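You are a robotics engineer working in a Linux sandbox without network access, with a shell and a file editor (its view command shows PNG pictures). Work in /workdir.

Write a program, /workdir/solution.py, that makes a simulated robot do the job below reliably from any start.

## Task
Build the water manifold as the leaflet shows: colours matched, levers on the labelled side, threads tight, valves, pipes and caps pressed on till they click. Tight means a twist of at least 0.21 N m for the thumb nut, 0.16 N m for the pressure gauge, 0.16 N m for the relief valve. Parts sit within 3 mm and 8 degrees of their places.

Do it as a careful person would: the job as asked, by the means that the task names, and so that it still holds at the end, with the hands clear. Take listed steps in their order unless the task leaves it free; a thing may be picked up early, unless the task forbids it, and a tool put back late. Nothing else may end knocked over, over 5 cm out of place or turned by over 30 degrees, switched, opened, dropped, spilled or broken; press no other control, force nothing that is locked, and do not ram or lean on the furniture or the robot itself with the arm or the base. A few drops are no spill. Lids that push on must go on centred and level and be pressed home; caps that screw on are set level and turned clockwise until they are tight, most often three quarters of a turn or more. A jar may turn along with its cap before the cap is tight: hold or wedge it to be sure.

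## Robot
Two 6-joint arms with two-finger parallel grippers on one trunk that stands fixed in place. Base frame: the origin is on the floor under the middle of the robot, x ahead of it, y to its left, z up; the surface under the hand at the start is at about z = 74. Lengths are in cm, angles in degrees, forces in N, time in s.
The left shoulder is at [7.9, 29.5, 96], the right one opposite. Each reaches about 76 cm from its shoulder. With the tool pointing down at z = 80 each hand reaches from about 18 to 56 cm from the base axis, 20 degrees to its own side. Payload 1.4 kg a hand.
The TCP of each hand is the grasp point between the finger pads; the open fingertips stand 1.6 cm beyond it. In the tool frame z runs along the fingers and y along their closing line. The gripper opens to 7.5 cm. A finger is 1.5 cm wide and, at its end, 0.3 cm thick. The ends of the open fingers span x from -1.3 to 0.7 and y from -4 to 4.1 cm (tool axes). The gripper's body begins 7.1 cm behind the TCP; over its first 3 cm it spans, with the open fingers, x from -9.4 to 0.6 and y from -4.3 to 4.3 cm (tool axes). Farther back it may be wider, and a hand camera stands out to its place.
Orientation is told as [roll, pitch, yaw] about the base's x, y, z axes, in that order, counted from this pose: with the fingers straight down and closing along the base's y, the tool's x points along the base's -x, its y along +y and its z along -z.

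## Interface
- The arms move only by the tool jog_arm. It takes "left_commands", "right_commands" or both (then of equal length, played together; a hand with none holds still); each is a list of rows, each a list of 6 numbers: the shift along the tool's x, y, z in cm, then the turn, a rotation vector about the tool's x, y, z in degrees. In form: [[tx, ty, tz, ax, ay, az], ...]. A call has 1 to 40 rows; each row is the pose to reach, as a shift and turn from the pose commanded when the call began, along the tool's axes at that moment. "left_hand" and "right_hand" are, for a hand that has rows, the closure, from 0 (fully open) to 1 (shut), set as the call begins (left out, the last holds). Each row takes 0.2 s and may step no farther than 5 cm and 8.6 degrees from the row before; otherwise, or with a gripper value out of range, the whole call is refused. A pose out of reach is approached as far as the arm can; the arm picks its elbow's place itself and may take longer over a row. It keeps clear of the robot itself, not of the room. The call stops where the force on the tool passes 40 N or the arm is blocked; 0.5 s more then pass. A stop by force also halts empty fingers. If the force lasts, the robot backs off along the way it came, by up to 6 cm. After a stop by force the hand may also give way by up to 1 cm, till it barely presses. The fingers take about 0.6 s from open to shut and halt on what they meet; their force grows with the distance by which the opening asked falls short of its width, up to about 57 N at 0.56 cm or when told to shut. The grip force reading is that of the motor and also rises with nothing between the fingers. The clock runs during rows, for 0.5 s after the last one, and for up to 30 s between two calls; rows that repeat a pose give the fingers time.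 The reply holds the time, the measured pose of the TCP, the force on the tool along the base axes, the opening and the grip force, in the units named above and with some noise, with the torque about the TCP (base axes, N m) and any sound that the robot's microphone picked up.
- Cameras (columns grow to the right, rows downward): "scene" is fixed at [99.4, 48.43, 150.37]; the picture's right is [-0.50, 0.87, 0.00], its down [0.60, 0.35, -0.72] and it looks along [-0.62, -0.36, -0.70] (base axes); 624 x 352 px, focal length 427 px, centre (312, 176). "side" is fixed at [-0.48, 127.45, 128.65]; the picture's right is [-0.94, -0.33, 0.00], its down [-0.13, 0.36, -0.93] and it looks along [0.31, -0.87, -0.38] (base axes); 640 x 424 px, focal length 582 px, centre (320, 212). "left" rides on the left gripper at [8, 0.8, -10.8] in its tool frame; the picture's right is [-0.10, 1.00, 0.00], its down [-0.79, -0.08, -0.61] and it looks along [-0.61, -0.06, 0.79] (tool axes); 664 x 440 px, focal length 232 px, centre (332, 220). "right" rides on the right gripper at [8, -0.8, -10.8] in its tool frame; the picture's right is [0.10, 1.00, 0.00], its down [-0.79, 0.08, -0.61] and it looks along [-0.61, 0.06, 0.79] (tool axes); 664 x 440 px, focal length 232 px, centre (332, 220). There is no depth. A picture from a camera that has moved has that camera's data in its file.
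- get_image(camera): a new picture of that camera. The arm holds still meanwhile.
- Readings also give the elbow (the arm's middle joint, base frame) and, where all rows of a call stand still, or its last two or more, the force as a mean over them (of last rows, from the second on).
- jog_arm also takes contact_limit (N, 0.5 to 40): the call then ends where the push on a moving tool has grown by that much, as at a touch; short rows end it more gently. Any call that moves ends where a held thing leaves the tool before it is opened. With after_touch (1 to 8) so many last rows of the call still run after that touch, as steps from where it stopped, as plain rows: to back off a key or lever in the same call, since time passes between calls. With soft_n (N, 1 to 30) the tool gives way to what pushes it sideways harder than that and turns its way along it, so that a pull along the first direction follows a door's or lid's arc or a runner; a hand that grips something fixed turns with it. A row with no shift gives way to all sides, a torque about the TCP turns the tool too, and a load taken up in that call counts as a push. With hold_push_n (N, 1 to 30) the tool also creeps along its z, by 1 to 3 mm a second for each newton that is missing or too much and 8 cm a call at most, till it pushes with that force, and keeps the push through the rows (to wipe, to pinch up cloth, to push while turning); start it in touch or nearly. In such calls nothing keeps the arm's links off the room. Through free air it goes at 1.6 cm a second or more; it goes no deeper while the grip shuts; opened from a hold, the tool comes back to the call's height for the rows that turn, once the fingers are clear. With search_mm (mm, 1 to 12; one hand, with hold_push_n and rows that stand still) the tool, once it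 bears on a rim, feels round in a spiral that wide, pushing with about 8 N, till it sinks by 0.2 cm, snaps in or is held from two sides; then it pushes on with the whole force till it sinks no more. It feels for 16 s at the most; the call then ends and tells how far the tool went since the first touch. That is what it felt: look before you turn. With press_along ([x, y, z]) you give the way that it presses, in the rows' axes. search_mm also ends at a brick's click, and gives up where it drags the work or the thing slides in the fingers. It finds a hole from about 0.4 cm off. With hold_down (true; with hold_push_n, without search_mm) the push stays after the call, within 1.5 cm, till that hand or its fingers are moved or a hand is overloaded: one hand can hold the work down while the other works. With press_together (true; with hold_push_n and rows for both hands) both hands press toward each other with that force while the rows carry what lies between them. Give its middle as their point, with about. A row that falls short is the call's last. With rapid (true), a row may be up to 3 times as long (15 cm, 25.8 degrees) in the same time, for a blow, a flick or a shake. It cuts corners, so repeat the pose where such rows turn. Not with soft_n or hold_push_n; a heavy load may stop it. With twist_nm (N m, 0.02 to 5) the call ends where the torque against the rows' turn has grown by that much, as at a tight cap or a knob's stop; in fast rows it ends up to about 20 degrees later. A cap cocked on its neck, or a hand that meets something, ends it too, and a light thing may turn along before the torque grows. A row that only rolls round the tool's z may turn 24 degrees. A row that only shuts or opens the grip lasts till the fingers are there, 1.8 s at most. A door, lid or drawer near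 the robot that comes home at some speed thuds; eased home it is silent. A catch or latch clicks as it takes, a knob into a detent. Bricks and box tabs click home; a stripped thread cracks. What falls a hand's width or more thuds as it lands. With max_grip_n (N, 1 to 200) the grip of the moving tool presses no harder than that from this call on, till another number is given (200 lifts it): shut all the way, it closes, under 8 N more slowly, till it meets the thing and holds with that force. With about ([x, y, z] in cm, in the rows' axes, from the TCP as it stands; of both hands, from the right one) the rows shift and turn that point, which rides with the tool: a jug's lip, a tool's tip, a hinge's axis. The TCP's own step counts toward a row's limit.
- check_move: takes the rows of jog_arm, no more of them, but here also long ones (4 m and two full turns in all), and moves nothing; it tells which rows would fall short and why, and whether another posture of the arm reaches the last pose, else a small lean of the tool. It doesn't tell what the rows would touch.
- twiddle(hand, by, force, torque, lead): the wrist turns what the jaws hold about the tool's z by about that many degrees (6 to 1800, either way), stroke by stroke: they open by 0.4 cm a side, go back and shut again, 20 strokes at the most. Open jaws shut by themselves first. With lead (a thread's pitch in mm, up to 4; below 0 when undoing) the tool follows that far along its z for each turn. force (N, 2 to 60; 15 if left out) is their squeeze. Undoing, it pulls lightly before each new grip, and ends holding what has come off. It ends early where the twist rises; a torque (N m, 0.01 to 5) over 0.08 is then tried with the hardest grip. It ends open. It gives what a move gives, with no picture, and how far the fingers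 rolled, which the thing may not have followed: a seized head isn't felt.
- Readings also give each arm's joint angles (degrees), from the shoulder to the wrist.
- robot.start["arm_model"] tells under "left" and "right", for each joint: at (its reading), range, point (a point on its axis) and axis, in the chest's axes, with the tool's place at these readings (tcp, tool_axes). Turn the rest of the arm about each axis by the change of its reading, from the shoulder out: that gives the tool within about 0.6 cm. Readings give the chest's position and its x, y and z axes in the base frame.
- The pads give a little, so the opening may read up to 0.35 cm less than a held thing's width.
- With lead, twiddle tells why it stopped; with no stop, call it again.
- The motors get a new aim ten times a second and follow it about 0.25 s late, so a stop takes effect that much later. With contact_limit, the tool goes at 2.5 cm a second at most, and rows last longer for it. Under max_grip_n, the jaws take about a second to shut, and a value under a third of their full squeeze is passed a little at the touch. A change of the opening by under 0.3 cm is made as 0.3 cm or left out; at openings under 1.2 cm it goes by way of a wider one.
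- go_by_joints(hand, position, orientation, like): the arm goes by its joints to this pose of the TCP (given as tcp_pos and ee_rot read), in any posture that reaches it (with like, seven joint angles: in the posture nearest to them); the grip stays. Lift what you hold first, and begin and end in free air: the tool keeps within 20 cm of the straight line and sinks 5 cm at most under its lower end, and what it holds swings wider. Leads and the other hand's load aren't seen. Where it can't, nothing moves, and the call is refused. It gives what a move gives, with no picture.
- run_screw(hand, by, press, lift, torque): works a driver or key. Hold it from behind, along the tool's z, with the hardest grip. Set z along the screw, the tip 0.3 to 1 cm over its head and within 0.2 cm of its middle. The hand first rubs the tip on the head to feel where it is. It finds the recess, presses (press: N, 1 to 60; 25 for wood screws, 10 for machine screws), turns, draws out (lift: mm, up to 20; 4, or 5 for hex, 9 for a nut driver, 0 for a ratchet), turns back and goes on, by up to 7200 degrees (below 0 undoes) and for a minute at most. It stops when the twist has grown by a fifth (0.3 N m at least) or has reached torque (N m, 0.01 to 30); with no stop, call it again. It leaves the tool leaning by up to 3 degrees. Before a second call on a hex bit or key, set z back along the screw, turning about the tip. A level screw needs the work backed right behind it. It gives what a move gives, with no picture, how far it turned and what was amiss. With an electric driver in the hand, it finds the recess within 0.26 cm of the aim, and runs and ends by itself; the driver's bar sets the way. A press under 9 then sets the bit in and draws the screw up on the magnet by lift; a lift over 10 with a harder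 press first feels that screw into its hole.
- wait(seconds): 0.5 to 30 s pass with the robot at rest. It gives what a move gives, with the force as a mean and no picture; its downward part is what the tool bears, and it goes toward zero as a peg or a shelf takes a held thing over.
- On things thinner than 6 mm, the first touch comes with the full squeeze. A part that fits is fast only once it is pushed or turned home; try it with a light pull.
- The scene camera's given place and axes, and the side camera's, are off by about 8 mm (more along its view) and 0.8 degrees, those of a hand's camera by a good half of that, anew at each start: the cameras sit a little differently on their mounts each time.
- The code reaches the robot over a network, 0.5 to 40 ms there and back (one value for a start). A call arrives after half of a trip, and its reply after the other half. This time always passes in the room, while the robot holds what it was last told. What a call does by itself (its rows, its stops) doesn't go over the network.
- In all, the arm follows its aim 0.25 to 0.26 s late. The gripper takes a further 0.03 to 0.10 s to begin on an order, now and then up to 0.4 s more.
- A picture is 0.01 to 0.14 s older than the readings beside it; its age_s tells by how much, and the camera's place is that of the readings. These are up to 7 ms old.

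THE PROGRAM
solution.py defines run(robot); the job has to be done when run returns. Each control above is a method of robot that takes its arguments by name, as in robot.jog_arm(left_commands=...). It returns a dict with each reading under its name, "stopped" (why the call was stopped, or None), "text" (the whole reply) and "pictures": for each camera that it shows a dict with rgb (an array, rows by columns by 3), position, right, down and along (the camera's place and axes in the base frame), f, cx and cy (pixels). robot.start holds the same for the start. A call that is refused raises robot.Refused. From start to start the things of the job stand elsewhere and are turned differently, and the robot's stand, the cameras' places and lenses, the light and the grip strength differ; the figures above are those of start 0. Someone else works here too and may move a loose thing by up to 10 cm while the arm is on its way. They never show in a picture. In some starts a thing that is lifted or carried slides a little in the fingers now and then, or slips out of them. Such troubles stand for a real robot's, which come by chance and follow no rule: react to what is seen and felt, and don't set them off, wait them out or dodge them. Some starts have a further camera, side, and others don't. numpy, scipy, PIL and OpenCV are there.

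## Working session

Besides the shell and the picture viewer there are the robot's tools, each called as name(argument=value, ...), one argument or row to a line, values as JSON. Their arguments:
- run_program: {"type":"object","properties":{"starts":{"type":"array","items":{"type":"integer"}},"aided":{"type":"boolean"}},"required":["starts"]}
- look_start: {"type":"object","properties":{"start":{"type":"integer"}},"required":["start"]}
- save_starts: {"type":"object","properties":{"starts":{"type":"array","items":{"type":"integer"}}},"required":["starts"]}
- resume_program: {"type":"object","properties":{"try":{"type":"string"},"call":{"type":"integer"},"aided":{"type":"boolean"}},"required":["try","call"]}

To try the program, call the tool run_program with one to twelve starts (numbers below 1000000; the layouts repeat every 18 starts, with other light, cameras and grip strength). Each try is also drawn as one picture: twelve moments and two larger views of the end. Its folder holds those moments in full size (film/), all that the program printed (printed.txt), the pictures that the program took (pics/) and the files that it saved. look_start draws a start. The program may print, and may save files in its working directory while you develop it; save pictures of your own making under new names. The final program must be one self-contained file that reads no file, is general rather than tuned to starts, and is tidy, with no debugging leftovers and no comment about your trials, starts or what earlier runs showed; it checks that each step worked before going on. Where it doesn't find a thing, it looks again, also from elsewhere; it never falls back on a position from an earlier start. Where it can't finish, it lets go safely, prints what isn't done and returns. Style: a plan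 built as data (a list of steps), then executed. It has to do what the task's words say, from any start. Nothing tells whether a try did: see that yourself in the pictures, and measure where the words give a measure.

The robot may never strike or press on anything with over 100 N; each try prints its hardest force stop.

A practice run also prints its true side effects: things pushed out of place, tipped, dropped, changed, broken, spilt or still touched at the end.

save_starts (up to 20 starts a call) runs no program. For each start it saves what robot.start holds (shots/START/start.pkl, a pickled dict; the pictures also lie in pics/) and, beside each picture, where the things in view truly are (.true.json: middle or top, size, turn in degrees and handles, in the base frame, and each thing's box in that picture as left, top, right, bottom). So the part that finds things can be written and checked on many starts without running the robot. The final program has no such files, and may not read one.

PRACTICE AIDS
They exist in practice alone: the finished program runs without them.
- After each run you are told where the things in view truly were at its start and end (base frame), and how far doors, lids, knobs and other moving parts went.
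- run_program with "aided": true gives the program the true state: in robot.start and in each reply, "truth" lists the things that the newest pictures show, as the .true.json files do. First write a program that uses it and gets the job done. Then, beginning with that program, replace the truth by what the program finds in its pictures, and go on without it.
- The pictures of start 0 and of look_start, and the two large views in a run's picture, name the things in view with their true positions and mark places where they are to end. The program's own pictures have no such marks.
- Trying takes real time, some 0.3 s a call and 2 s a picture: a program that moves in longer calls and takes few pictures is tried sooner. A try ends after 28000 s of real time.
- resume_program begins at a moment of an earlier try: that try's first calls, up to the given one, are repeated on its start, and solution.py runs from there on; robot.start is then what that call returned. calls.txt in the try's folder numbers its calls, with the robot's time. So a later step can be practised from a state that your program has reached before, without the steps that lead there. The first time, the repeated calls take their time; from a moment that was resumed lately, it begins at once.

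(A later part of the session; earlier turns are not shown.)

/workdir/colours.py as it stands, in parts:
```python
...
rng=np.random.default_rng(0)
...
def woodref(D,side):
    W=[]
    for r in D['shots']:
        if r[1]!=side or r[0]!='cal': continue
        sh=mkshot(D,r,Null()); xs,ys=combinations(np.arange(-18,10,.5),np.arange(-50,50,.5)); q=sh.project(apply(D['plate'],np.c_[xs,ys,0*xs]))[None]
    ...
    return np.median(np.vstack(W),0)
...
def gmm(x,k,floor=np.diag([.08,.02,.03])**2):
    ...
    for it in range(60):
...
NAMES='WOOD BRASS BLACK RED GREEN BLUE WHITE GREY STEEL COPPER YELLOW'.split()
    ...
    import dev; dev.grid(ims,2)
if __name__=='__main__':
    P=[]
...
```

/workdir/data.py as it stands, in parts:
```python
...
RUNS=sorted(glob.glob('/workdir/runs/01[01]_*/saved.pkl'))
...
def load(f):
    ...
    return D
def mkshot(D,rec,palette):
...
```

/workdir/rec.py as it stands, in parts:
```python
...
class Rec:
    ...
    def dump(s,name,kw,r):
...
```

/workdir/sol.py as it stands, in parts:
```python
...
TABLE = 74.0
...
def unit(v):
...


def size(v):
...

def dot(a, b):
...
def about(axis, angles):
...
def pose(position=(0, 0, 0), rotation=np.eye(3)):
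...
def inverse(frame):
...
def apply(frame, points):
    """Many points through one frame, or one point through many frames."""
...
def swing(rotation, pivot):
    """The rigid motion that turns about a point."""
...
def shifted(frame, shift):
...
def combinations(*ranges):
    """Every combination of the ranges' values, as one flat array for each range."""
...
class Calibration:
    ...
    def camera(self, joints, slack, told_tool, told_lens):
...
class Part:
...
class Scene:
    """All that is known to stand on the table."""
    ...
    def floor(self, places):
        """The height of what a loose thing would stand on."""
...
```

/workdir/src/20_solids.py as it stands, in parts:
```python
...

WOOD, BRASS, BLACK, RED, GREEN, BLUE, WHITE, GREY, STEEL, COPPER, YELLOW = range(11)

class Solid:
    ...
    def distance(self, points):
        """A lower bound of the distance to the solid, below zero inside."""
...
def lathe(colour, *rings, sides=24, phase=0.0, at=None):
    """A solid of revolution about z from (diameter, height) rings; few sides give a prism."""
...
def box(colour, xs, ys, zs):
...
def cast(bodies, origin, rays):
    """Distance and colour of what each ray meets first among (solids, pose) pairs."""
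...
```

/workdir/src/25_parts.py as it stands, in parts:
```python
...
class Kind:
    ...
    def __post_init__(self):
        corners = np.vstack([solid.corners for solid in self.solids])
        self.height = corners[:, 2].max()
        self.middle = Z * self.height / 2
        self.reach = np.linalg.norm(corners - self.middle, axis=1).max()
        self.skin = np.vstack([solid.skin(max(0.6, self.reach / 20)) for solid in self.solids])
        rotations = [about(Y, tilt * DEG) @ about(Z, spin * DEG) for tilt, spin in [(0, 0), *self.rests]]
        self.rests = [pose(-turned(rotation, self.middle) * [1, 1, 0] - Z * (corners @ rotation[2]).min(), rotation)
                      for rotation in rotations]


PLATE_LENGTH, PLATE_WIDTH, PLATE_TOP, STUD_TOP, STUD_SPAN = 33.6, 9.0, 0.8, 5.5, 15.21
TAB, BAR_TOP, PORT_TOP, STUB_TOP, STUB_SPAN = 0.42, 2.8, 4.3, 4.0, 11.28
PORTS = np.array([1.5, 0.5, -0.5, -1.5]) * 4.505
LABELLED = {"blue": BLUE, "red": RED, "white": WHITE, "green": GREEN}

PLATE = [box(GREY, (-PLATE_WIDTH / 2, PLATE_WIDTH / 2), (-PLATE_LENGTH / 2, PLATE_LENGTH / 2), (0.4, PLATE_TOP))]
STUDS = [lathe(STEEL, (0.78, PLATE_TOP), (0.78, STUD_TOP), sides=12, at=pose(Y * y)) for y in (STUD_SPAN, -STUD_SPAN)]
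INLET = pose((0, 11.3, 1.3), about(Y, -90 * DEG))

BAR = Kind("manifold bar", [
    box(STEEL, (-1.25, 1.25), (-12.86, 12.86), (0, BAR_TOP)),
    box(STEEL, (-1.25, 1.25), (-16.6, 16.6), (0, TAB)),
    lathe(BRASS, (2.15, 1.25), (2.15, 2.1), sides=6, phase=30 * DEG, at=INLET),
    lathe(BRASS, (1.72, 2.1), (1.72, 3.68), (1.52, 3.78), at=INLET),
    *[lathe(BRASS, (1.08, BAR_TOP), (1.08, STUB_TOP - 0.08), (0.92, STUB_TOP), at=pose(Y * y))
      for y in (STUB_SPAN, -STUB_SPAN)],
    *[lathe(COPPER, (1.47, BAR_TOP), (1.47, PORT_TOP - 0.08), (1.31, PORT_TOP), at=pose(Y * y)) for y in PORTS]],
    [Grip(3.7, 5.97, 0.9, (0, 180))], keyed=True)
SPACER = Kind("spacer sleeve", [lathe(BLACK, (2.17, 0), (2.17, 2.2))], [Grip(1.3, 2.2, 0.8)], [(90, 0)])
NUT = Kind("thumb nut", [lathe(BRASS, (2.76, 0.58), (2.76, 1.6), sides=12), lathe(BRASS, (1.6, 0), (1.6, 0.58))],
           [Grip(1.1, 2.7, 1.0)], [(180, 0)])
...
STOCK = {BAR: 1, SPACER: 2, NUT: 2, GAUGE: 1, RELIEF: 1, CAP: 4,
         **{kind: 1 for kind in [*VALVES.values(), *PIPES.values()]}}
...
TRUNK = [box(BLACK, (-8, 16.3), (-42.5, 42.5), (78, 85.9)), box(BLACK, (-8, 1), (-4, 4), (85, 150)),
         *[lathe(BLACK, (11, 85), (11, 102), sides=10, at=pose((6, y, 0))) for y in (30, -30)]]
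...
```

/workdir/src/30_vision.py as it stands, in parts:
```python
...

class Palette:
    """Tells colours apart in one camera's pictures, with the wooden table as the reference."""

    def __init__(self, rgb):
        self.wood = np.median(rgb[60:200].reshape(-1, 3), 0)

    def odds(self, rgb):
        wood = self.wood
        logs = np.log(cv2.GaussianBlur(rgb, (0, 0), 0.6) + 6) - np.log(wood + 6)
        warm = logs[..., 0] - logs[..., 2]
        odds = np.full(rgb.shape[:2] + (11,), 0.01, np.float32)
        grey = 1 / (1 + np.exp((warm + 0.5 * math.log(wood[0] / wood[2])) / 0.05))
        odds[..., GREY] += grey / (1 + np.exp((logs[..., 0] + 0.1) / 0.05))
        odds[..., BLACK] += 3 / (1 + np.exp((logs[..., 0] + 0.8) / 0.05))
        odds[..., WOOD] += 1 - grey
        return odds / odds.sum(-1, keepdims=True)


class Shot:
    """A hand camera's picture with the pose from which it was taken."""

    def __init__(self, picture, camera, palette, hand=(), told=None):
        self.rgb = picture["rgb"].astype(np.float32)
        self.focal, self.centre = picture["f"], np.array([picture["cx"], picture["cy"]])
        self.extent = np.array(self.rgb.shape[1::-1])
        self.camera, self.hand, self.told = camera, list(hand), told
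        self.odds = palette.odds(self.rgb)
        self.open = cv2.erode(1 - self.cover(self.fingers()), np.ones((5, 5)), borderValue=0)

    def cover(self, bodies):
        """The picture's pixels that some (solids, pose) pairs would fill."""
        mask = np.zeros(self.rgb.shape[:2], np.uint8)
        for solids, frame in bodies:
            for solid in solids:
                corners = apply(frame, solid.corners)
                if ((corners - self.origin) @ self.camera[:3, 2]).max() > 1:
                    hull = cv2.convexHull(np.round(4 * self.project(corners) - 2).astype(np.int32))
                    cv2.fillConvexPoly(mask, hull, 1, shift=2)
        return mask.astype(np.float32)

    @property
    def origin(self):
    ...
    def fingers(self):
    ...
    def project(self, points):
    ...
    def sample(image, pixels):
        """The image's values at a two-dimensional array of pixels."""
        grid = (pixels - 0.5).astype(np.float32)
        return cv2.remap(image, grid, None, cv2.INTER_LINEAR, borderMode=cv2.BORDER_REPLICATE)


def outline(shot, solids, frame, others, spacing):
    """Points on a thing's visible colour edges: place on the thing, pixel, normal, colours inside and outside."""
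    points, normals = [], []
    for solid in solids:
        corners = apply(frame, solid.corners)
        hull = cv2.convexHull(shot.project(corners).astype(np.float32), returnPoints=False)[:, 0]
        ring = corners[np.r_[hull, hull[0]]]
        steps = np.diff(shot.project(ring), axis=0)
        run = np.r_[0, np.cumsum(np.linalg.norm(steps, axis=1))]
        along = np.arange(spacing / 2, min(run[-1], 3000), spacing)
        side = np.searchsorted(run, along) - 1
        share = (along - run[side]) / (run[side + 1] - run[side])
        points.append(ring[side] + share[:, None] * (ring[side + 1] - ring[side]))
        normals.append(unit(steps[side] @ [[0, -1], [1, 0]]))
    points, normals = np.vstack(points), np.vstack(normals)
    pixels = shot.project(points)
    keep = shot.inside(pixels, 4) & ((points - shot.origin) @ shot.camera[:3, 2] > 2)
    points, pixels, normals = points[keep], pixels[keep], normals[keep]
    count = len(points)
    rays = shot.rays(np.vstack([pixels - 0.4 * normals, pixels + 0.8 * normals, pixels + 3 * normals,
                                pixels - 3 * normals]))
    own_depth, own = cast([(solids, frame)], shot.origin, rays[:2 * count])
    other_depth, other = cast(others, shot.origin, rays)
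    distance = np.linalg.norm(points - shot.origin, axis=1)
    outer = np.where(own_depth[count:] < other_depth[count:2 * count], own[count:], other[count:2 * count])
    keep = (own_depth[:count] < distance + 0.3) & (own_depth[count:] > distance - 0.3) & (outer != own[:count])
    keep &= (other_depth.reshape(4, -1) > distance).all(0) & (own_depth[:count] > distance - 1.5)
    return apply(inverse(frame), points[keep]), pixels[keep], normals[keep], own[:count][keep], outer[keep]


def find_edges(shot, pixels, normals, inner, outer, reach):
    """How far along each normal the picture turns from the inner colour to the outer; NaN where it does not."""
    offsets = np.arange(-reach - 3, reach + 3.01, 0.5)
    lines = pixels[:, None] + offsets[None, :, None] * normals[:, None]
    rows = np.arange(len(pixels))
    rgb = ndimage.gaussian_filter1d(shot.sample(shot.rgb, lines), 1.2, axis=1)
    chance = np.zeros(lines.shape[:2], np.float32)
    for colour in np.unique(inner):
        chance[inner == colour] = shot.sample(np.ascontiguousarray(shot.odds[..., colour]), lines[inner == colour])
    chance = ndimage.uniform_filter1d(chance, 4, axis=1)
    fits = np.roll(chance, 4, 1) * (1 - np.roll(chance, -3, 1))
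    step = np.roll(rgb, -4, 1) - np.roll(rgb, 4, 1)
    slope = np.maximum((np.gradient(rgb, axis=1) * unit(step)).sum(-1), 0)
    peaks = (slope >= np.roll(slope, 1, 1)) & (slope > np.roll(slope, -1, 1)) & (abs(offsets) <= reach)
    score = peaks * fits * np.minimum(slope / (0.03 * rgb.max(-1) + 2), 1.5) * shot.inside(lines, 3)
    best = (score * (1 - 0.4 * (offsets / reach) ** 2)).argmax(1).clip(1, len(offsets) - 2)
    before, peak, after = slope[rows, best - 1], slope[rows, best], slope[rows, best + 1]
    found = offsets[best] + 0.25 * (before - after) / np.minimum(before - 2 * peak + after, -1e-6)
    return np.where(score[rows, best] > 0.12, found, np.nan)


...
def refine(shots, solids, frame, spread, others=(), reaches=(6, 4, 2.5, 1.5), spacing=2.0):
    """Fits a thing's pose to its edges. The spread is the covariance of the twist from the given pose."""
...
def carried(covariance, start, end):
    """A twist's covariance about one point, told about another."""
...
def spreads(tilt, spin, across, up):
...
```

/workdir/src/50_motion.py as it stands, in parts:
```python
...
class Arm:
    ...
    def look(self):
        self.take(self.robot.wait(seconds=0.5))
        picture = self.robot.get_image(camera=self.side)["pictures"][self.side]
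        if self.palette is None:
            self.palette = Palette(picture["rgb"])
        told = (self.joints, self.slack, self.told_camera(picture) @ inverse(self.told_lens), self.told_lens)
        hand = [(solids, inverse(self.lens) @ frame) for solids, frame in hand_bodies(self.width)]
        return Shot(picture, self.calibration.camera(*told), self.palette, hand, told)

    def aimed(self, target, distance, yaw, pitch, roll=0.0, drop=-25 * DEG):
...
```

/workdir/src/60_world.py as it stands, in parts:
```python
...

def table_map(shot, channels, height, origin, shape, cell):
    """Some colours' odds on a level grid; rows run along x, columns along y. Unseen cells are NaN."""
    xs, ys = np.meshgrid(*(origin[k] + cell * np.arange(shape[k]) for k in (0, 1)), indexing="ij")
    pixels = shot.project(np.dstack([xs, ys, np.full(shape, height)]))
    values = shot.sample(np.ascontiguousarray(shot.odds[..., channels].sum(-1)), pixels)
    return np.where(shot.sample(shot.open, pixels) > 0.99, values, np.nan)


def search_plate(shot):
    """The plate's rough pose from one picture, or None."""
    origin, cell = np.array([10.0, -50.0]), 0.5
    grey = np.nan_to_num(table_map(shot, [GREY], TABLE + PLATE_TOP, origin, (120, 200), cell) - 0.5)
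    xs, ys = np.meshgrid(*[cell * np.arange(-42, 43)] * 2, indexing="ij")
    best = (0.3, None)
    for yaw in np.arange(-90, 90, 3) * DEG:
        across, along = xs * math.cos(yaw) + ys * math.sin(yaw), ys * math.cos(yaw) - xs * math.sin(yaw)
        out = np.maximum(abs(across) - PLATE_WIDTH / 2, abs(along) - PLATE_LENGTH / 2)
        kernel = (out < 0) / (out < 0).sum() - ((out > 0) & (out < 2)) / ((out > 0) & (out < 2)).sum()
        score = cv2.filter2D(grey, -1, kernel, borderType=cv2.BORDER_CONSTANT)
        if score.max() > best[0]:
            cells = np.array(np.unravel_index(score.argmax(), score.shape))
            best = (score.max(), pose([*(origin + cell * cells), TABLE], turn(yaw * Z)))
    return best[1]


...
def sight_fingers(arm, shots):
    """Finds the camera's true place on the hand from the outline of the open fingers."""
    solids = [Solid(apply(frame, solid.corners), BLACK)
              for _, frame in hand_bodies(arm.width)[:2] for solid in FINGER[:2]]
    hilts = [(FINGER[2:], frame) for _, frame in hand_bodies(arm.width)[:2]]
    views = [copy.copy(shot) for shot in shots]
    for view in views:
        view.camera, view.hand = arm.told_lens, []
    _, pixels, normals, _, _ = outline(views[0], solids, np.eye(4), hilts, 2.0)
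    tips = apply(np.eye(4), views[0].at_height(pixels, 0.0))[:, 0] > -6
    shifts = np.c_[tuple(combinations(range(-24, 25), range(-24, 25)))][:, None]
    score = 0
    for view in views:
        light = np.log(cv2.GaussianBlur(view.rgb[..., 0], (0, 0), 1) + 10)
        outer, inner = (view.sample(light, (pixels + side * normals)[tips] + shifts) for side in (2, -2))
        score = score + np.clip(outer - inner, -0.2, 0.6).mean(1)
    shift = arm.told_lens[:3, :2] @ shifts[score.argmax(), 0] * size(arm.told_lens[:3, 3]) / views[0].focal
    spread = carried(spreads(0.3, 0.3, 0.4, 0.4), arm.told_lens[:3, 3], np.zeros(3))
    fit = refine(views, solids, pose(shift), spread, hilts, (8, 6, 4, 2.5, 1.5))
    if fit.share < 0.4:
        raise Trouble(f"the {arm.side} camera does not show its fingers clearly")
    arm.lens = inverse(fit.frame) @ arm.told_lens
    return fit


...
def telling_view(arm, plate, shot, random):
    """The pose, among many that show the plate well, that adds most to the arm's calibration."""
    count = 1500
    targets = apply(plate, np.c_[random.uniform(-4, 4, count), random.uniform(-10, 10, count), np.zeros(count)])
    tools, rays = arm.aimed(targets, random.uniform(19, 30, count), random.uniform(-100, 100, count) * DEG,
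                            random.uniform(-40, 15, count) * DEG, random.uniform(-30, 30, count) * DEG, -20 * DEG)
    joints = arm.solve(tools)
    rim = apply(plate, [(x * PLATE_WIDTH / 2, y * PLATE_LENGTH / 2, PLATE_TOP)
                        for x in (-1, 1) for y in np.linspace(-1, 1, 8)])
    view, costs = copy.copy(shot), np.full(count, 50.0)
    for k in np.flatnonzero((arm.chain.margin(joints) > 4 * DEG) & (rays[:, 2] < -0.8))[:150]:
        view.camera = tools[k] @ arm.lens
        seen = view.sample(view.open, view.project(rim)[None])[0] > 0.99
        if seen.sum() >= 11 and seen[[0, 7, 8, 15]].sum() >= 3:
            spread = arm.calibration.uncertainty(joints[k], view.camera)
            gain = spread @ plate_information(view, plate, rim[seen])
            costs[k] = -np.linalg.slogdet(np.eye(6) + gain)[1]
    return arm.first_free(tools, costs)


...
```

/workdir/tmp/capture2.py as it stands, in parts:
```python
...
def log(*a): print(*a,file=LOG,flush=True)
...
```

View /workdir/tmp/a.png

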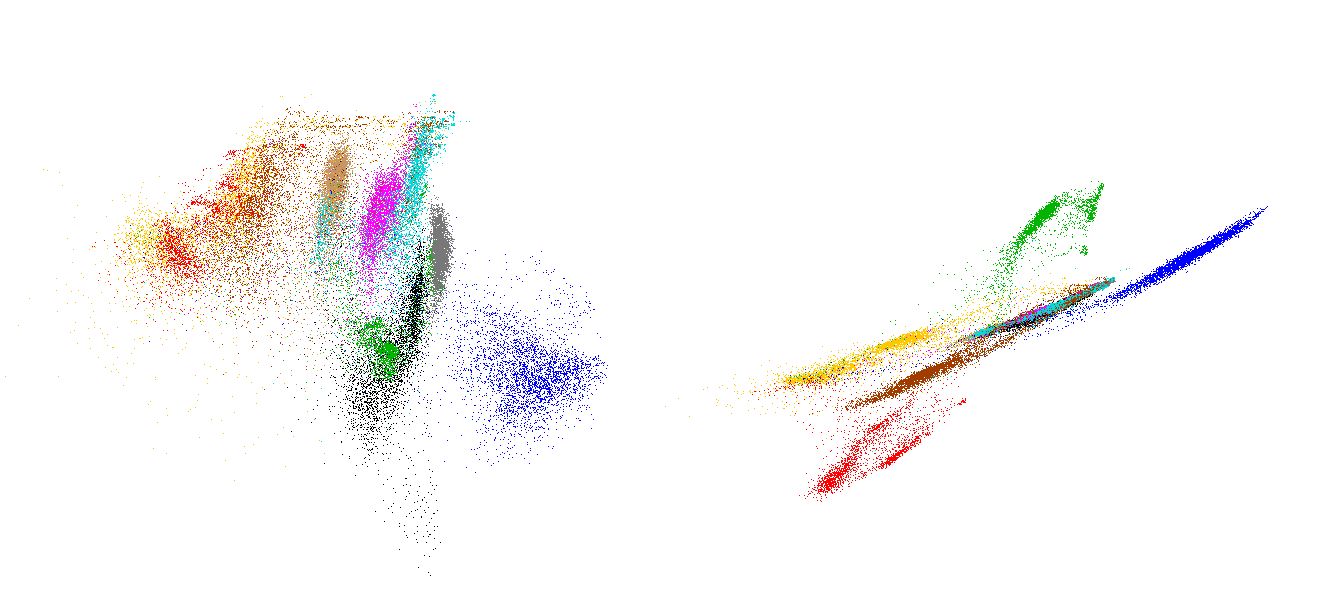

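```bash
cd /workdir && cat >> colours.py <<'E'
    COUNT=dict(WOOD=3,BRASS=4,BLACK=3,RED=2,GREEN=2,BLUE=2,WHITE=2,GREY=2,STEEL=2,COPPER=3,YELLOW=2)
    lines=[]
    for c,n in enumerate(NAMES):
        x=P[P[:,3]==c,:3]
        if n=='STEEL': x=x[x[:,2]>.15]
        if n=='YELLOW' and not len(x): x=rng.normal(size=(3000,3))*[.15,.04,.2]+[.15,0,-.9]
        for w,m,C in zip(*gmm(x,COUNT[n])):
            Lc=np.linalg.cholesky(C); v=[w,*m,*Lc[np.tril_indices(3)]]
            lines.append(f"    ({n}, "+", ".join(f"{a:.2f}" if k<4 else f"{a:.3f}" for k,a in enumerate(v))+"),")
    open('src/27_colours.py','w').write('''# Each colour is a mixture of Gaussians over log red, log green/red and log blue/red, all relative to the table's
# wood. A row holds the colour, a weight, the mean and the lower triangle of the covariance's square root.
SHADES = [
'''+"\n".join(lines).replace("-0.000","0.000").replace("-0.00,","0.00,")+"\n]\n\n\n")
E
./py colours.py && cat src/27_colours.py && python3 - <<'E'
s=open('/workdir/src/30_vision.py').read()
a=s.index('class Palette'); b=s.index('    def cover(')
s=s[:a]+'''class Palette:
    """Tells colours apart in one camera's pictures, with the wooden table as the reference."""

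    LEVELS = 56
    STEPS = np.round(np.sqrt(np.arange(256) / 255) * (LEVELS - 1)).astype(np.int32)

    def __init__(self, wood):
        values = 255 * np.linspace(0, 1, self.LEVELS) ** 2
        logs = np.log(np.c_[tuple(combinations(values, values, values))] + 6) - np.log(wood + 6)
        logs[:, 1:] -= logs[:, :1]
        density = np.zeros((COLOURS, len(logs)))
        for colour, weight, *numbers in SHADES:
            root = np.zeros((3, 3))
            root[np.tril_indices(3)] = numbers[3:]
            apart = (logs - numbers[:3]) @ np.linalg.inv(root).T
            density[colour] += weight / root.diagonal().prod() * (1 + dot(apart, apart) / 12) ** -7.5
        density[WOOD] *= 4
        second, first = np.sort(density, axis=0)[-2:]
        rival = np.where(density == first, second, first)
        self.table = np.round(255 * density / (density + 0.3 * rival + 0.02)).astype(np.uint8)
        self.table[SHINY] = 128

    def index(self, rgb):
        steps = self.STEPS[cv2.GaussianBlur(rgb, (0, 0), 0.6)]
        return (steps[..., 0] * self.LEVELS + steps[..., 1]) * self.LEVELS + steps[..., 2]


class Shot:
    """A hand camera's picture with the pose from which it was taken."""

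    def __init__(self, picture, camera, palette, hand=(), told=None):
        self.rgb = np.ascontiguousarray(picture["rgb"], np.uint8)
        self.focal, self.centre = picture["f"], np.array([picture["cx"], picture["cy"]])
        self.extent = np.array(self.rgb.shape[1::-1])
        self.camera, self.palette, self.hand, self.told = camera, palette, list(hand), told
        self.shades = Palette.index(palette, self.rgb) if palette else None
        self.open = cv2.erode(1 - self.cover(self.fingers()), np.ones((5, 5)), borderValue=0)

    def odds(self, colour):
        """For each pixel, from 0 to 1, how well it goes with a colour."""
        return self.palette.table[colour][self.shades] / np.float32(255)

    def odds_at(self, colours, pixels):
        columns, rows = self.cells(pixels)
        return self.palette.table[colours, self.shades[rows, columns]] / np.float32(255)

    def cells(self, pixels):
        return (np.clip(pixels[..., k], 0, self.extent[k] - 1).astype(np.int32) for k in (0, 1))

    def shows(self, points, mask=None):
        """Which points lie in the picture, clear of the hand."""
        columns, rows = self.cells(self.project(points))
        ahead = (points - self.origin) @ self.camera[:3, 2] > 2
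        return ahead & ((self.open if mask is None else mask)[rows, columns] > 0)

'''+s[b:]
s=s.replace("        return mask.astype(np.float32)\n","        return mask\n")
s=s.replace('''        return cv2.remap(image, grid, None''','''        return cv2.remap(image.astype(np.float32, copy=False), grid, None''')
s=s.replace('''    chance = np.zeros(lines.shape[:2], np.float32)
    for colour in np.unique(inner):
        chance[inner == colour] = shot.sample(np.ascontiguousarray(shot.odds[..., colour]), lines[inner == colour])
    chance = ndimage.uniform_filter1d(chance, 4, axis=1)
''','''    chance = ndimage.uniform_filter1d(shot.odds_at(inner[:, None], lines), 4, axis=1)
''')
s=s.replace("& (outer != own[:count])\n","& (outer != own[:count])\n    keep &= own[:count] != SHINY\n")
open('/workdir/src/30_vision.py','w').write(s)
s=open('/workdir/src/20_solids.py').read()
s=s.replace("WOOD, BRASS, BLACK, RED, GREEN, BLUE, WHITE, GREY, STEEL, COPPER, YELLOW = range(11)","COLOURS = 12\nWOOD, BRASS, BLACK, RED, GREEN, BLUE, WHITE, GREY, STEEL, COPPER, YELLOW, SHINY = range(COLOURS)")
open('/workdir/src/20_solids.py','w').write(s)
s=open('/workdir/src/25_parts.py').read()
s=s.replace('''    box(STEEL, (-1.25, 1.25), (-12.86, 12.86), (0, BAR_TOP)),
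    box(STEEL, (-1.25, 1.25), (-16.6, 16.6), (0, TAB)),
''','''    box(SHINY, (-1.24, 1.24), (-12.85, 12.85), (0, BAR_TOP - 0.05)),
    box(STEEL, (-1.25, 1.25), (-12.86, 12.86), (BAR_TOP - 0.05, BAR_TOP)),
    box(SHINY, (-1.24, 1.24), (-16.59, 16.59), (0, TAB - 0.03)),
    *[box(STEEL, (-1.25, 1.25), (12.86 * k, 16.6 * k), (TAB - 0.03, TAB)) for k in (1, -1)],
''')
s=s.replace("STUDS = [lathe(STEEL,","STUDS = [lathe(SHINY,")
s=s.replace('''for rotation in rotations]
''','''for rotation in rotations]
        self.faces = {}

    def face(self, direction):
        """Points that stand for the part as seen along a direction, with their colours, and points just around it."""
        key = tuple(np.round(direction * 6).astype(int))
        if key not in self.faces:
            along = unit(np.array(key, float))
            axes = np.linalg.svd(along[None])[2][1:]
            cell = math.sqrt(ConvexHull(self.skin @ axes.T).volume / 70)
            ticks = cell * np.arange(-int(self.reach / cell) - 2, int(self.reach / cell) + 3)
            points = self.middle + np.c_[tuple(combinations(ticks, ticks))] @ axes
            eye = self.middle - 300 * along
            depth, colour = cast([(self.solids, np.eye(4))], eye, unit(points - eye))
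            hit = np.isfinite(depth)
            apart, (rows, columns) = ndimage.distance_transform_edt(~hit.reshape(len(ticks), -1), return_indices=True)
            ring, nearest = (apart.ravel() > 1) & (apart.ravel() <= 2), (rows * len(ticks) + columns).ravel()
            points = eye + unit(points - eye) * depth[nearest, None]
            inner, ring = hit & (colour != SHINY), np.flatnonzero(ring & (colour[nearest] != SHINY))[::2]
            self.faces[key] = (np.vstack([points[inner], points[ring]]), np.r_[colour[inner], colour[nearest[ring]]],
                               inner.sum(), inner.sum() * cell ** 2)
        return self.faces[key]
''')
open('/workdir/src/25_parts.py','w').write(s)
s=open('/workdir/src/60_world.py').read()
a=s.index('def table_map'); b=s.index('def search_plate')
s=s[:a]+'''def table_map(shot, image, height, origin, shape, cell):
    """An image's values on a level grid; rows run along x, columns along y. Unseen cells are NaN."""
    xs, ys = np.meshgrid(*(origin[k] + cell * np.arange(shape[k]) for k in (0, 1)), indexing="ij")
    points = np.dstack([xs, ys, np.full(shape, height)])
    return np.where(shot.shows(points), shot.sample(image, shot.project(points)), np.nan)


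'''+s[b:]
s=s.replace("table_map(shot, [GREY], TABLE","table_map(shot, shot.odds(GREY), TABLE")
s=s.replace("seen = view.sample(view.open, view.project(rim)[None])[0] > 0.99","seen = view.shows(rim)")
s=s.replace("np.log(cv2.GaussianBlur(view.rgb[..., 0], (0, 0), 1) + 10)","np.log(cv2.GaussianBlur(view.rgb[..., 0].astype(np.float32), (0, 0), 1) + 10)")
open('/workdir/src/60_world.py','w').write(s)
s=open('/workdir/src/50_motion.py').read()
s=s.replace('''        if self.palette is None:
            self.palette = Palette(picture["rgb"])
''','')
s=s.replace('''        return Shot(picture, self.calibration.camera(*told), self.palette, hand, told)
''','''        camera = self.calibration.camera(*told)
        if self.palette is None:
            self.palette = Palette(wood_colour([Shot(picture, camera, None, hand)]))
        return Shot(picture, camera, self.palette, hand, told)
''')
open('/workdir/src/50_motion.py','w').write(s)
s=open('/workdir/src/30_vision.py').read()
s=s.replace('''def outline(shot''','''def wood_colour(shots):
    """The usual colour of the table before the robot."""
    points = np.c_[tuple(combinations(np.arange(24, 52, 0.5), np.arange(-45, 45, 0.5), [TABLE]))]
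    rgb = np.vstack([shot.sample(shot.rgb, shot.project(points[shot.shows(points)])[None])[0] for shot in shots])
    return np.median(rgb[rgb[:, 0] >= min(1.3, np.median(rgb[:, 0] / (rgb[:, 2] + 1))) * rgb[:, 2]], 0)


def outline(shot''')
open('/workdir/src/30_vision.py','w').write(s)
E
cat > src/35_detect.py <<'E'
# ---------------------------------------------------------------- finding parts

def likeness(shots, kind, frame, shifts=np.zeros((1, 3)), masks=None):
    """How much the pictures look like a part at a pose, for each of some shifts of it.

    Gives the share, from -1 to 1, and the area in square cm that speaks for it.
    """
    total, seen, area = np.zeros(len(shifts)), np.zeros(len(shifts)), 0.0
    centre = apply(frame, kind.middle) + shifts.mean(0)
    for shot, mask in zip(shots, masks or [shot.open for shot in shots]):
        points, colours, count, face = kind.face(unit(centre - shot.origin) @ frame[:3, :3])
        local = ((apply(frame, points) - shot.origin) @ shot.camera[:3, :3]).astype(np.float32)
        local = local + (shifts @ shot.camera[:3, :3]).astype(np.float32)[:, None]
        columns, rows = shot.cells(shot.centre + shot.focal * local[..., :2] / np.maximum(local[..., 2:], 0.5))
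        shown = mask[rows, columns]
        odds = shot.palette.table[colours, shot.shades[rows, columns]] * shown / np.float32(255)
        part = shown[:, :count].mean(1)
        total += 2 * odds[:, :count].mean(1) - part - 0.8 * odds[:, count:].mean(1)
        seen += part
        area += face / len(shots)
    share = total / np.maximum(seen, max(0.7, 0.4 * len(shots)))
    return share, share * area


def best_shots(shots, point, count=3):
    """The few pictures that show a place best."""
    near = point + np.array([[0, 0, 0], [2, 0, 0], [-2, 0, 0], [0, 2, 0], [0, -2, 0], [0, 0, 2]])
    seen = [shot for shot in shots if shot.shows(near).sum() >= 4]
    return sorted(seen, key=lambda shot: size(point - shot.origin) ** 2 / max(shot.origin[2] - point[2], 1)
                  + 5 * (~shot.shows(near)).sum())[:count]


def postures(kind):
    """The ways in which a part may rest on a floor, each with its middle over the origin."""
    count = 90 if kind is BAR else 16
    for rest in kind.rests:
        level = abs(rest[2, 2]) > 0.99
        for yaw in np.arange(1 if level and not kind.keyed else count) * 2 * math.pi / count:
            yield pose(rotation=about(Z, yaw)) @ rest


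def polish(shots, kind, frame, masks=None):
    """Slides and turns a part on its floor till the pictures fit best."""
    level = abs(frame[2, 2]) > 0.99 and not kind.keyed
    for step in (0.25, 0.12):
        shifts = np.c_[tuple(combinations(*[step * np.arange(-2, 3)] * 2, [0]))]
        turns = [0] if level else step / kind.reach * np.array([0, -1, 1, -2, 2])
        frames = [swing(about(Z, yaw), apply(frame, kind.middle)) @ frame for yaw in turns]
        shares = np.array([likeness(shots, kind, each, shifts, masks)[0] for each in frames])
        best, shift = np.unravel_index(shares.argmax(), shares.shape)
        frame = shifted(frames[best], shifts[shift])
    return frame


def proposals(shots, kind, places, masks):
    """Likely poses of a part with its middle over some of these places."""
    found = []
    tiles = np.unique(np.floor(places[:, :2] / 6), axis=0, return_inverse=True)[1].ravel()
    for tile in range(tiles.max() + 1 if len(tiles) else 0):
        shifts = places[tiles == tile]
        views = best_shots(shots, shifts.mean(0) + Z)
        if views:
            covers = [masks[shot] for shot in views]
            frames = list(postures(kind))
            shares, areas = np.array([likeness(views, kind, frame, shifts, covers) for frame in frames]).swapaxes(0, 1)
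            for _ in range(3):
                best, shift = np.unravel_index(areas.argmax(), areas.shape)
                if shares[best, shift] < 0.1:
                    break
                found.append((kind, polish(views, kind, shifted(frames[best], shifts[shift]), covers), views))
                areas[best, np.linalg.norm(shifts - shifts[shift], axis=1) < 2] = -1
                areas[:, np.linalg.norm(shifts - shifts[shift], axis=1) < (0.6 if len(frames) > 40 else 2)] -= 1
    return found


def hints(shots, masks, colour, places):
    """Which places of a level grid have this colour somewhere above them."""
    best = 0
    for height in (1.0, 2.2, 3.6):
        points = places + Z * height
        shown = np.array([shot.shows(points, masks[shot]) & (np.linalg.norm(points - shot.origin, axis=-1) < 50)
                          for shot in shots])
        odds = np.array([shot.odds_at(colour, shot.project(points)) for shot in shots])
        best = np.maximum(best, (odds * shown).sum(0) / np.maximum(shown.sum(0), 1))
    return best > 0.4


def overlap(first, second):
    """Whether two parts' solids run deep into each other."""
    if size(first.centre - second.centre) > first.kind.reach + second.kind.reach:
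        return False
    for a, b in ((first, second), (second, first)):
        points = apply(inverse(b.frame) @ a.frame, np.vstack([a.kind.skin, a.kind.middle]))
        if min(solid.distance(points).min() for solid in b.kind.solids) < -0.45:
            return True
    return False


def find_parts(shots, scene, wanted, around, span, known):
    """Looks for loose parts within a span of a point. Wanted counts the kinds; known parts are left out."""
    cell = 0.45
    places = np.stack(np.meshgrid(*(around[k] + np.arange(-span[k], span[k], cell) for k in (0, 1)), [0],
                                  indexing="ij"), -1)[:, :, 0]
    places[..., 2] = scene.floor(places)
    others = [part.body for part in known] + scene.leaflet + [(TRUNK, scene.trunk)]
    masks = {shot: shot.open * (1 - shot.cover(others)) for shot in shots}
    colours = {kind: {solid.colour for solid in kind.solids} - {SHINY, STEEL} for kind in wanted}
    apart = {colour: cell * ndimage.distance_transform_edt(~hints(shots, masks, colour, places))
             for colour in set().union(*colours.values())}
    candidates = []
    for kind in wanted:
        if kind is BAR:
            near = ndimage.uniform_filter((apart[COPPER] < 2) * 1.0, 30)
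            near = (near > 0.8 * near.max()) & (apart[COPPER] < 3)
        else:
            distances = np.array([apart[colour] for colour in colours[kind]])
            near = (distances.min(0) < 0.5) & (distances.max(0) < kind.reach - 0.3)
        candidates += proposals(shots, kind, places[near], masks)
    found = []
    while candidates:
        scores = np.array([likeness(views, kind, frame, masks=[masks[shot] for shot in views])
                           for kind, frame, views in candidates])[..., 0]
        worth = scores[:, 1] * np.maximum(scores[:, 0], 0)
        kind, frame, views = candidates.pop(worth.argmax())
        part = Part(kind, frame)
        if worth.max() < 0.3:
            break
        if scores[worth.argmax(), 0] > 0.25 and not any(overlap(part, other) for other in [*known, *found]):
            part.frame = refine(views, kind.solids, frame, rest_spread(kind, frame), others[:len(known)]
                                + [each.body for each in found], (4, 2.5, 1.5)).frame
            part.share = scores[worth.argmax(), 0]
            found.append(part)
            for shot in shots:
                masks[shot] = masks[shot] * (1 - shot.cover([part.body]))
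            candidates = [each for each in candidates if sum(p.kind is each[0] for p in found) < wanted[each[0]]]
    return found


def rest_spread(kind, frame, across=0.4):
    """How far a resting part may be from a rough pose."""
    upright = abs(frame[2, 2]) > 0.99
    spin = 2 if kind is BAR else 12
    spread = spreads(0.3 if upright else 3, 0.01 if upright and not kind.keyed else spin, across, 0.12)
    return carried(spread, apply(frame, kind.middle), frame[:3, 3])


E
./build.sh; cat > tmp/d1.py <<'E'
from data import *
import time,dev,sys,colours
def scene_of(D):
    sc=Scene(); sc.plate=D['plate']; sc.trunk=D['G']; sc.trays={s:D['plate']@pose([-5.5,32.5*s,0]) for s in(1,-1)}; return sc
def shots_of(D,tags):
    pal={s:Palette(colours.woodref(D,s)) for s in('left','right')}
    return [mkshot(D,r,pal[r[1]]) for r in D['shots'] if r[0] in tags]
if __name__=='__main__':
  for f in RUNS:
    D=load(f); sc=scene_of(D); shots=shots_of(D,('survey',)); t=time.time()
    found=find_parts(shots,sc,STOCK,apply(sc.plate,(-3,0,0)),(21,60),[])
    print(f[-18:-10],len(found),round(time.time()-t,1),'missing',[k.name for k in STOCK if sum(p.kind is k for p in found)<STOCK[k]],'min share',min((round(p.share,2),p.kind.name) for p in found))
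    E=[]
    for k,c,F,x in D['true']:
        off={True:[-.54,0,2.5],False:k.middle}['lever' in k.name] if k is not BAR else [-1.27,0,2.15]
        d=min([apply(p.frame,off)-c for p in found if p.kind is k] or [np.ones(3)*99],key=size); E.append(d)
        if size(d)>.5: print('   ',k.name,x['tilt'],d)
    print('  rms',np.sqrt(np.median(np.array(E)**2,0))*1.48,'mean',np.median(E,0))
    pickle.dump([(p.kind.name,p.frame) for p in found],open(f.replace('saved','found0'),'wb'))
E
./py tmp/d1.py
```

```text
[('WOOD', 444856), ('BRASS', 125615), ('BLACK', 114779), ('RED', 2397), ('GREEN', 2743), ('BLUE', 48967), ('WHITE', 50453), ('GREY', 135411), ('STEEL', 72420), ('COPPER', 53204), ('YELLOW', 0)]
# Each colour is a mixture of Gaussians over log red, log green/red and log blue/red, all relative to the table's
# wood. A row holds the colour, a weight, the mean and the lower triangle of the covariance's square root.
SHADES = [
    (WOOD, 0.02, -0.48, -0.05, -0.10, 0.203, 0.007, 0.033, 0.007, 0.050, 0.056),
    (WOOD, 0.05, -0.41, -0.04, -0.08, 0.204, 0.009, 0.031, 0.013, 0.044, 0.055),
    (WOOD, 0.93, 0.09, 0.01, 0.02, 0.153, 0.007, 0.024, 0.018, 0.017, 0.043),
    (BRASS, 0.09, -0.30, -0.08, -0.30, 0.338, 0.080, 0.071, 0.217, 0.175, 0.123),
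    (BRASS, 0.38, -0.27, -0.22, -0.84, 0.150, 0.008, 0.040, 0.001, 0.077, 0.096),
    (BRASS, 0.45, 0.03, -0.06, -0.44, 0.228, 0.032, 0.036, 0.069, 0.062, 0.076),
    (BRASS, 0.08, 0.39, 0.17, 0.21, 0.116, 0.010, 0.056, 0.003, 0.173, 0.142),
    (BLACK, 0.10, -0.91, 0.06, 0.20, 0.558, -0.040, 0.047, -0.113, 0.088, 0.061),
    (BLACK, 0.35, -1.10, 0.06, 0.21, 0.200, 0.004, 0.040, 0.004, 0.062, 0.058),
    (BLACK, 0.55, -0.71, 0.14, 0.40, 0.223, 0.012, 0.028, 0.029, 0.025, 0.045),
    (RED, 0.08, -0.45, -0.31, -0.85, 0.145, 0.017, 0.057, -0.040, -0.029, 0.142),
    (RED, 0.92, -0.14, -0.62, -0.61, 0.220, 0.046, 0.117, 0.116, 0.100, 0.083),
    (GREEN, 0.63, -0.86, 0.56, 0.26, 0.121, -0.021, 0.065, -0.019, 0.055, 0.042),
    (GREEN, 0.37, -0.46, 0.48, 0.34, 0.223, -0.034, 0.165, 0.032, 0.191, 0.065),
    (BLUE, 0.91, -1.01, 0.37, 1.00, 0.202, -0.009, 0.098, -0.015, 0.158, 0.054),
    (BLUE, 0.09, -0.48, 0.07, 0.36, 0.258, -0.031, 0.084, -0.129, 0.202, 0.094),
    (WHITE, 0.04, -0.38, 0.08, 0.22, 0.266, 0.012, 0.029, 0.027, 0.036, 0.050),
    (WHITE, 0.96, -0.08, 0.10, 0.26, 0.202, 0.018, 0.030, 0.044, 0.040, 0.049),
    (GREY, 0.02, -0.55, 0.20, 0.52, 0.194, 0.009, 0.024, 0.021, 0.013, 0.038),
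    (GREY, 0.98, -0.31, 0.22, 0.55, 0.147, 0.000, 0.023, 0.001, 0.011, 0.037),
    (STEEL, 0.10, -0.39, 0.10, 0.31, 0.250, -0.012, 0.044, -0.033, 0.071, 0.059),
    (STEEL, 0.90, 0.13, 0.16, 0.43, 0.256, 0.026, 0.032, 0.058, 0.036, 0.046),
    (COPPER, 0.70, -0.08, -0.23, -0.34, 0.292, 0.048, 0.057, 0.079, 0.112, 0.063),
    (COPPER, 0.19, -0.15, 0.00, 0.16, 0.292, 0.076, 0.092, 0.130, 0.155, 0.065),
    (COPPER, 0.11, 0.37, 0.11, 0.29, 0.125, 0.018, 0.096, 0.020, 0.184, 0.074),
    (YELLOW, 0.52, 0.15, 0.00, -0.90, 0.169, 0.001, 0.044, -0.004, -0.003, 0.199),
    (YELLOW, 0.48, 0.15, 0.00, -0.92, 0.169, 0.001, 0.045, -0.001, 0.001, 0.185),
]

Traceback (most recent call last):
  File "/workdir/tmp/d1.py", line 10, in <module>
    D=load(f); sc=scene_of(D); shots=shots_of(D,('survey',)); t=time.time()
                                     ~~~~~~~~^^^^^^^^^^^^^^^
  File "/workdir/tmp/d1.py", line 6, in shots_of
    pal={s:Palette(colours.woodref(D,s)) for s in('left','right')}
                   ~~~~~~~~~~~~~~~^^^^^
  File "/workdir/colours.py", line 11, in woodref
    sh=mkshot(D,r,Null()); xs,ys=combinations(np.arange(-18,10,.5),np.arange(-50,50,.5)); q=sh.project(apply(D['plate'],np.c_[xs,ys,0*xs]))[None]
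  File "/workdir/data.py", line 19, in mkshot
    return Shot(dict(rgb=rgb,f=232.4,cx=332,cy=220),cam.copy(),palette,hand,told)
  File "/workdir/sol.py", line 405, in __init__
    self.shades = Palette.index(palette, self.rgb) if palette else None
                  ~~~~~~~~~~~~~^^^^^^^^^^^^^^^^^^^
  File "/workdir/sol.py", line 393, in index
    steps = self.STEPS[cv2.GaussianBlur(rgb, (0, 0), 0.6)]
            ^^^^^^^^^^
AttributeError: 'Null' object has no attribute 'STEPS'
```

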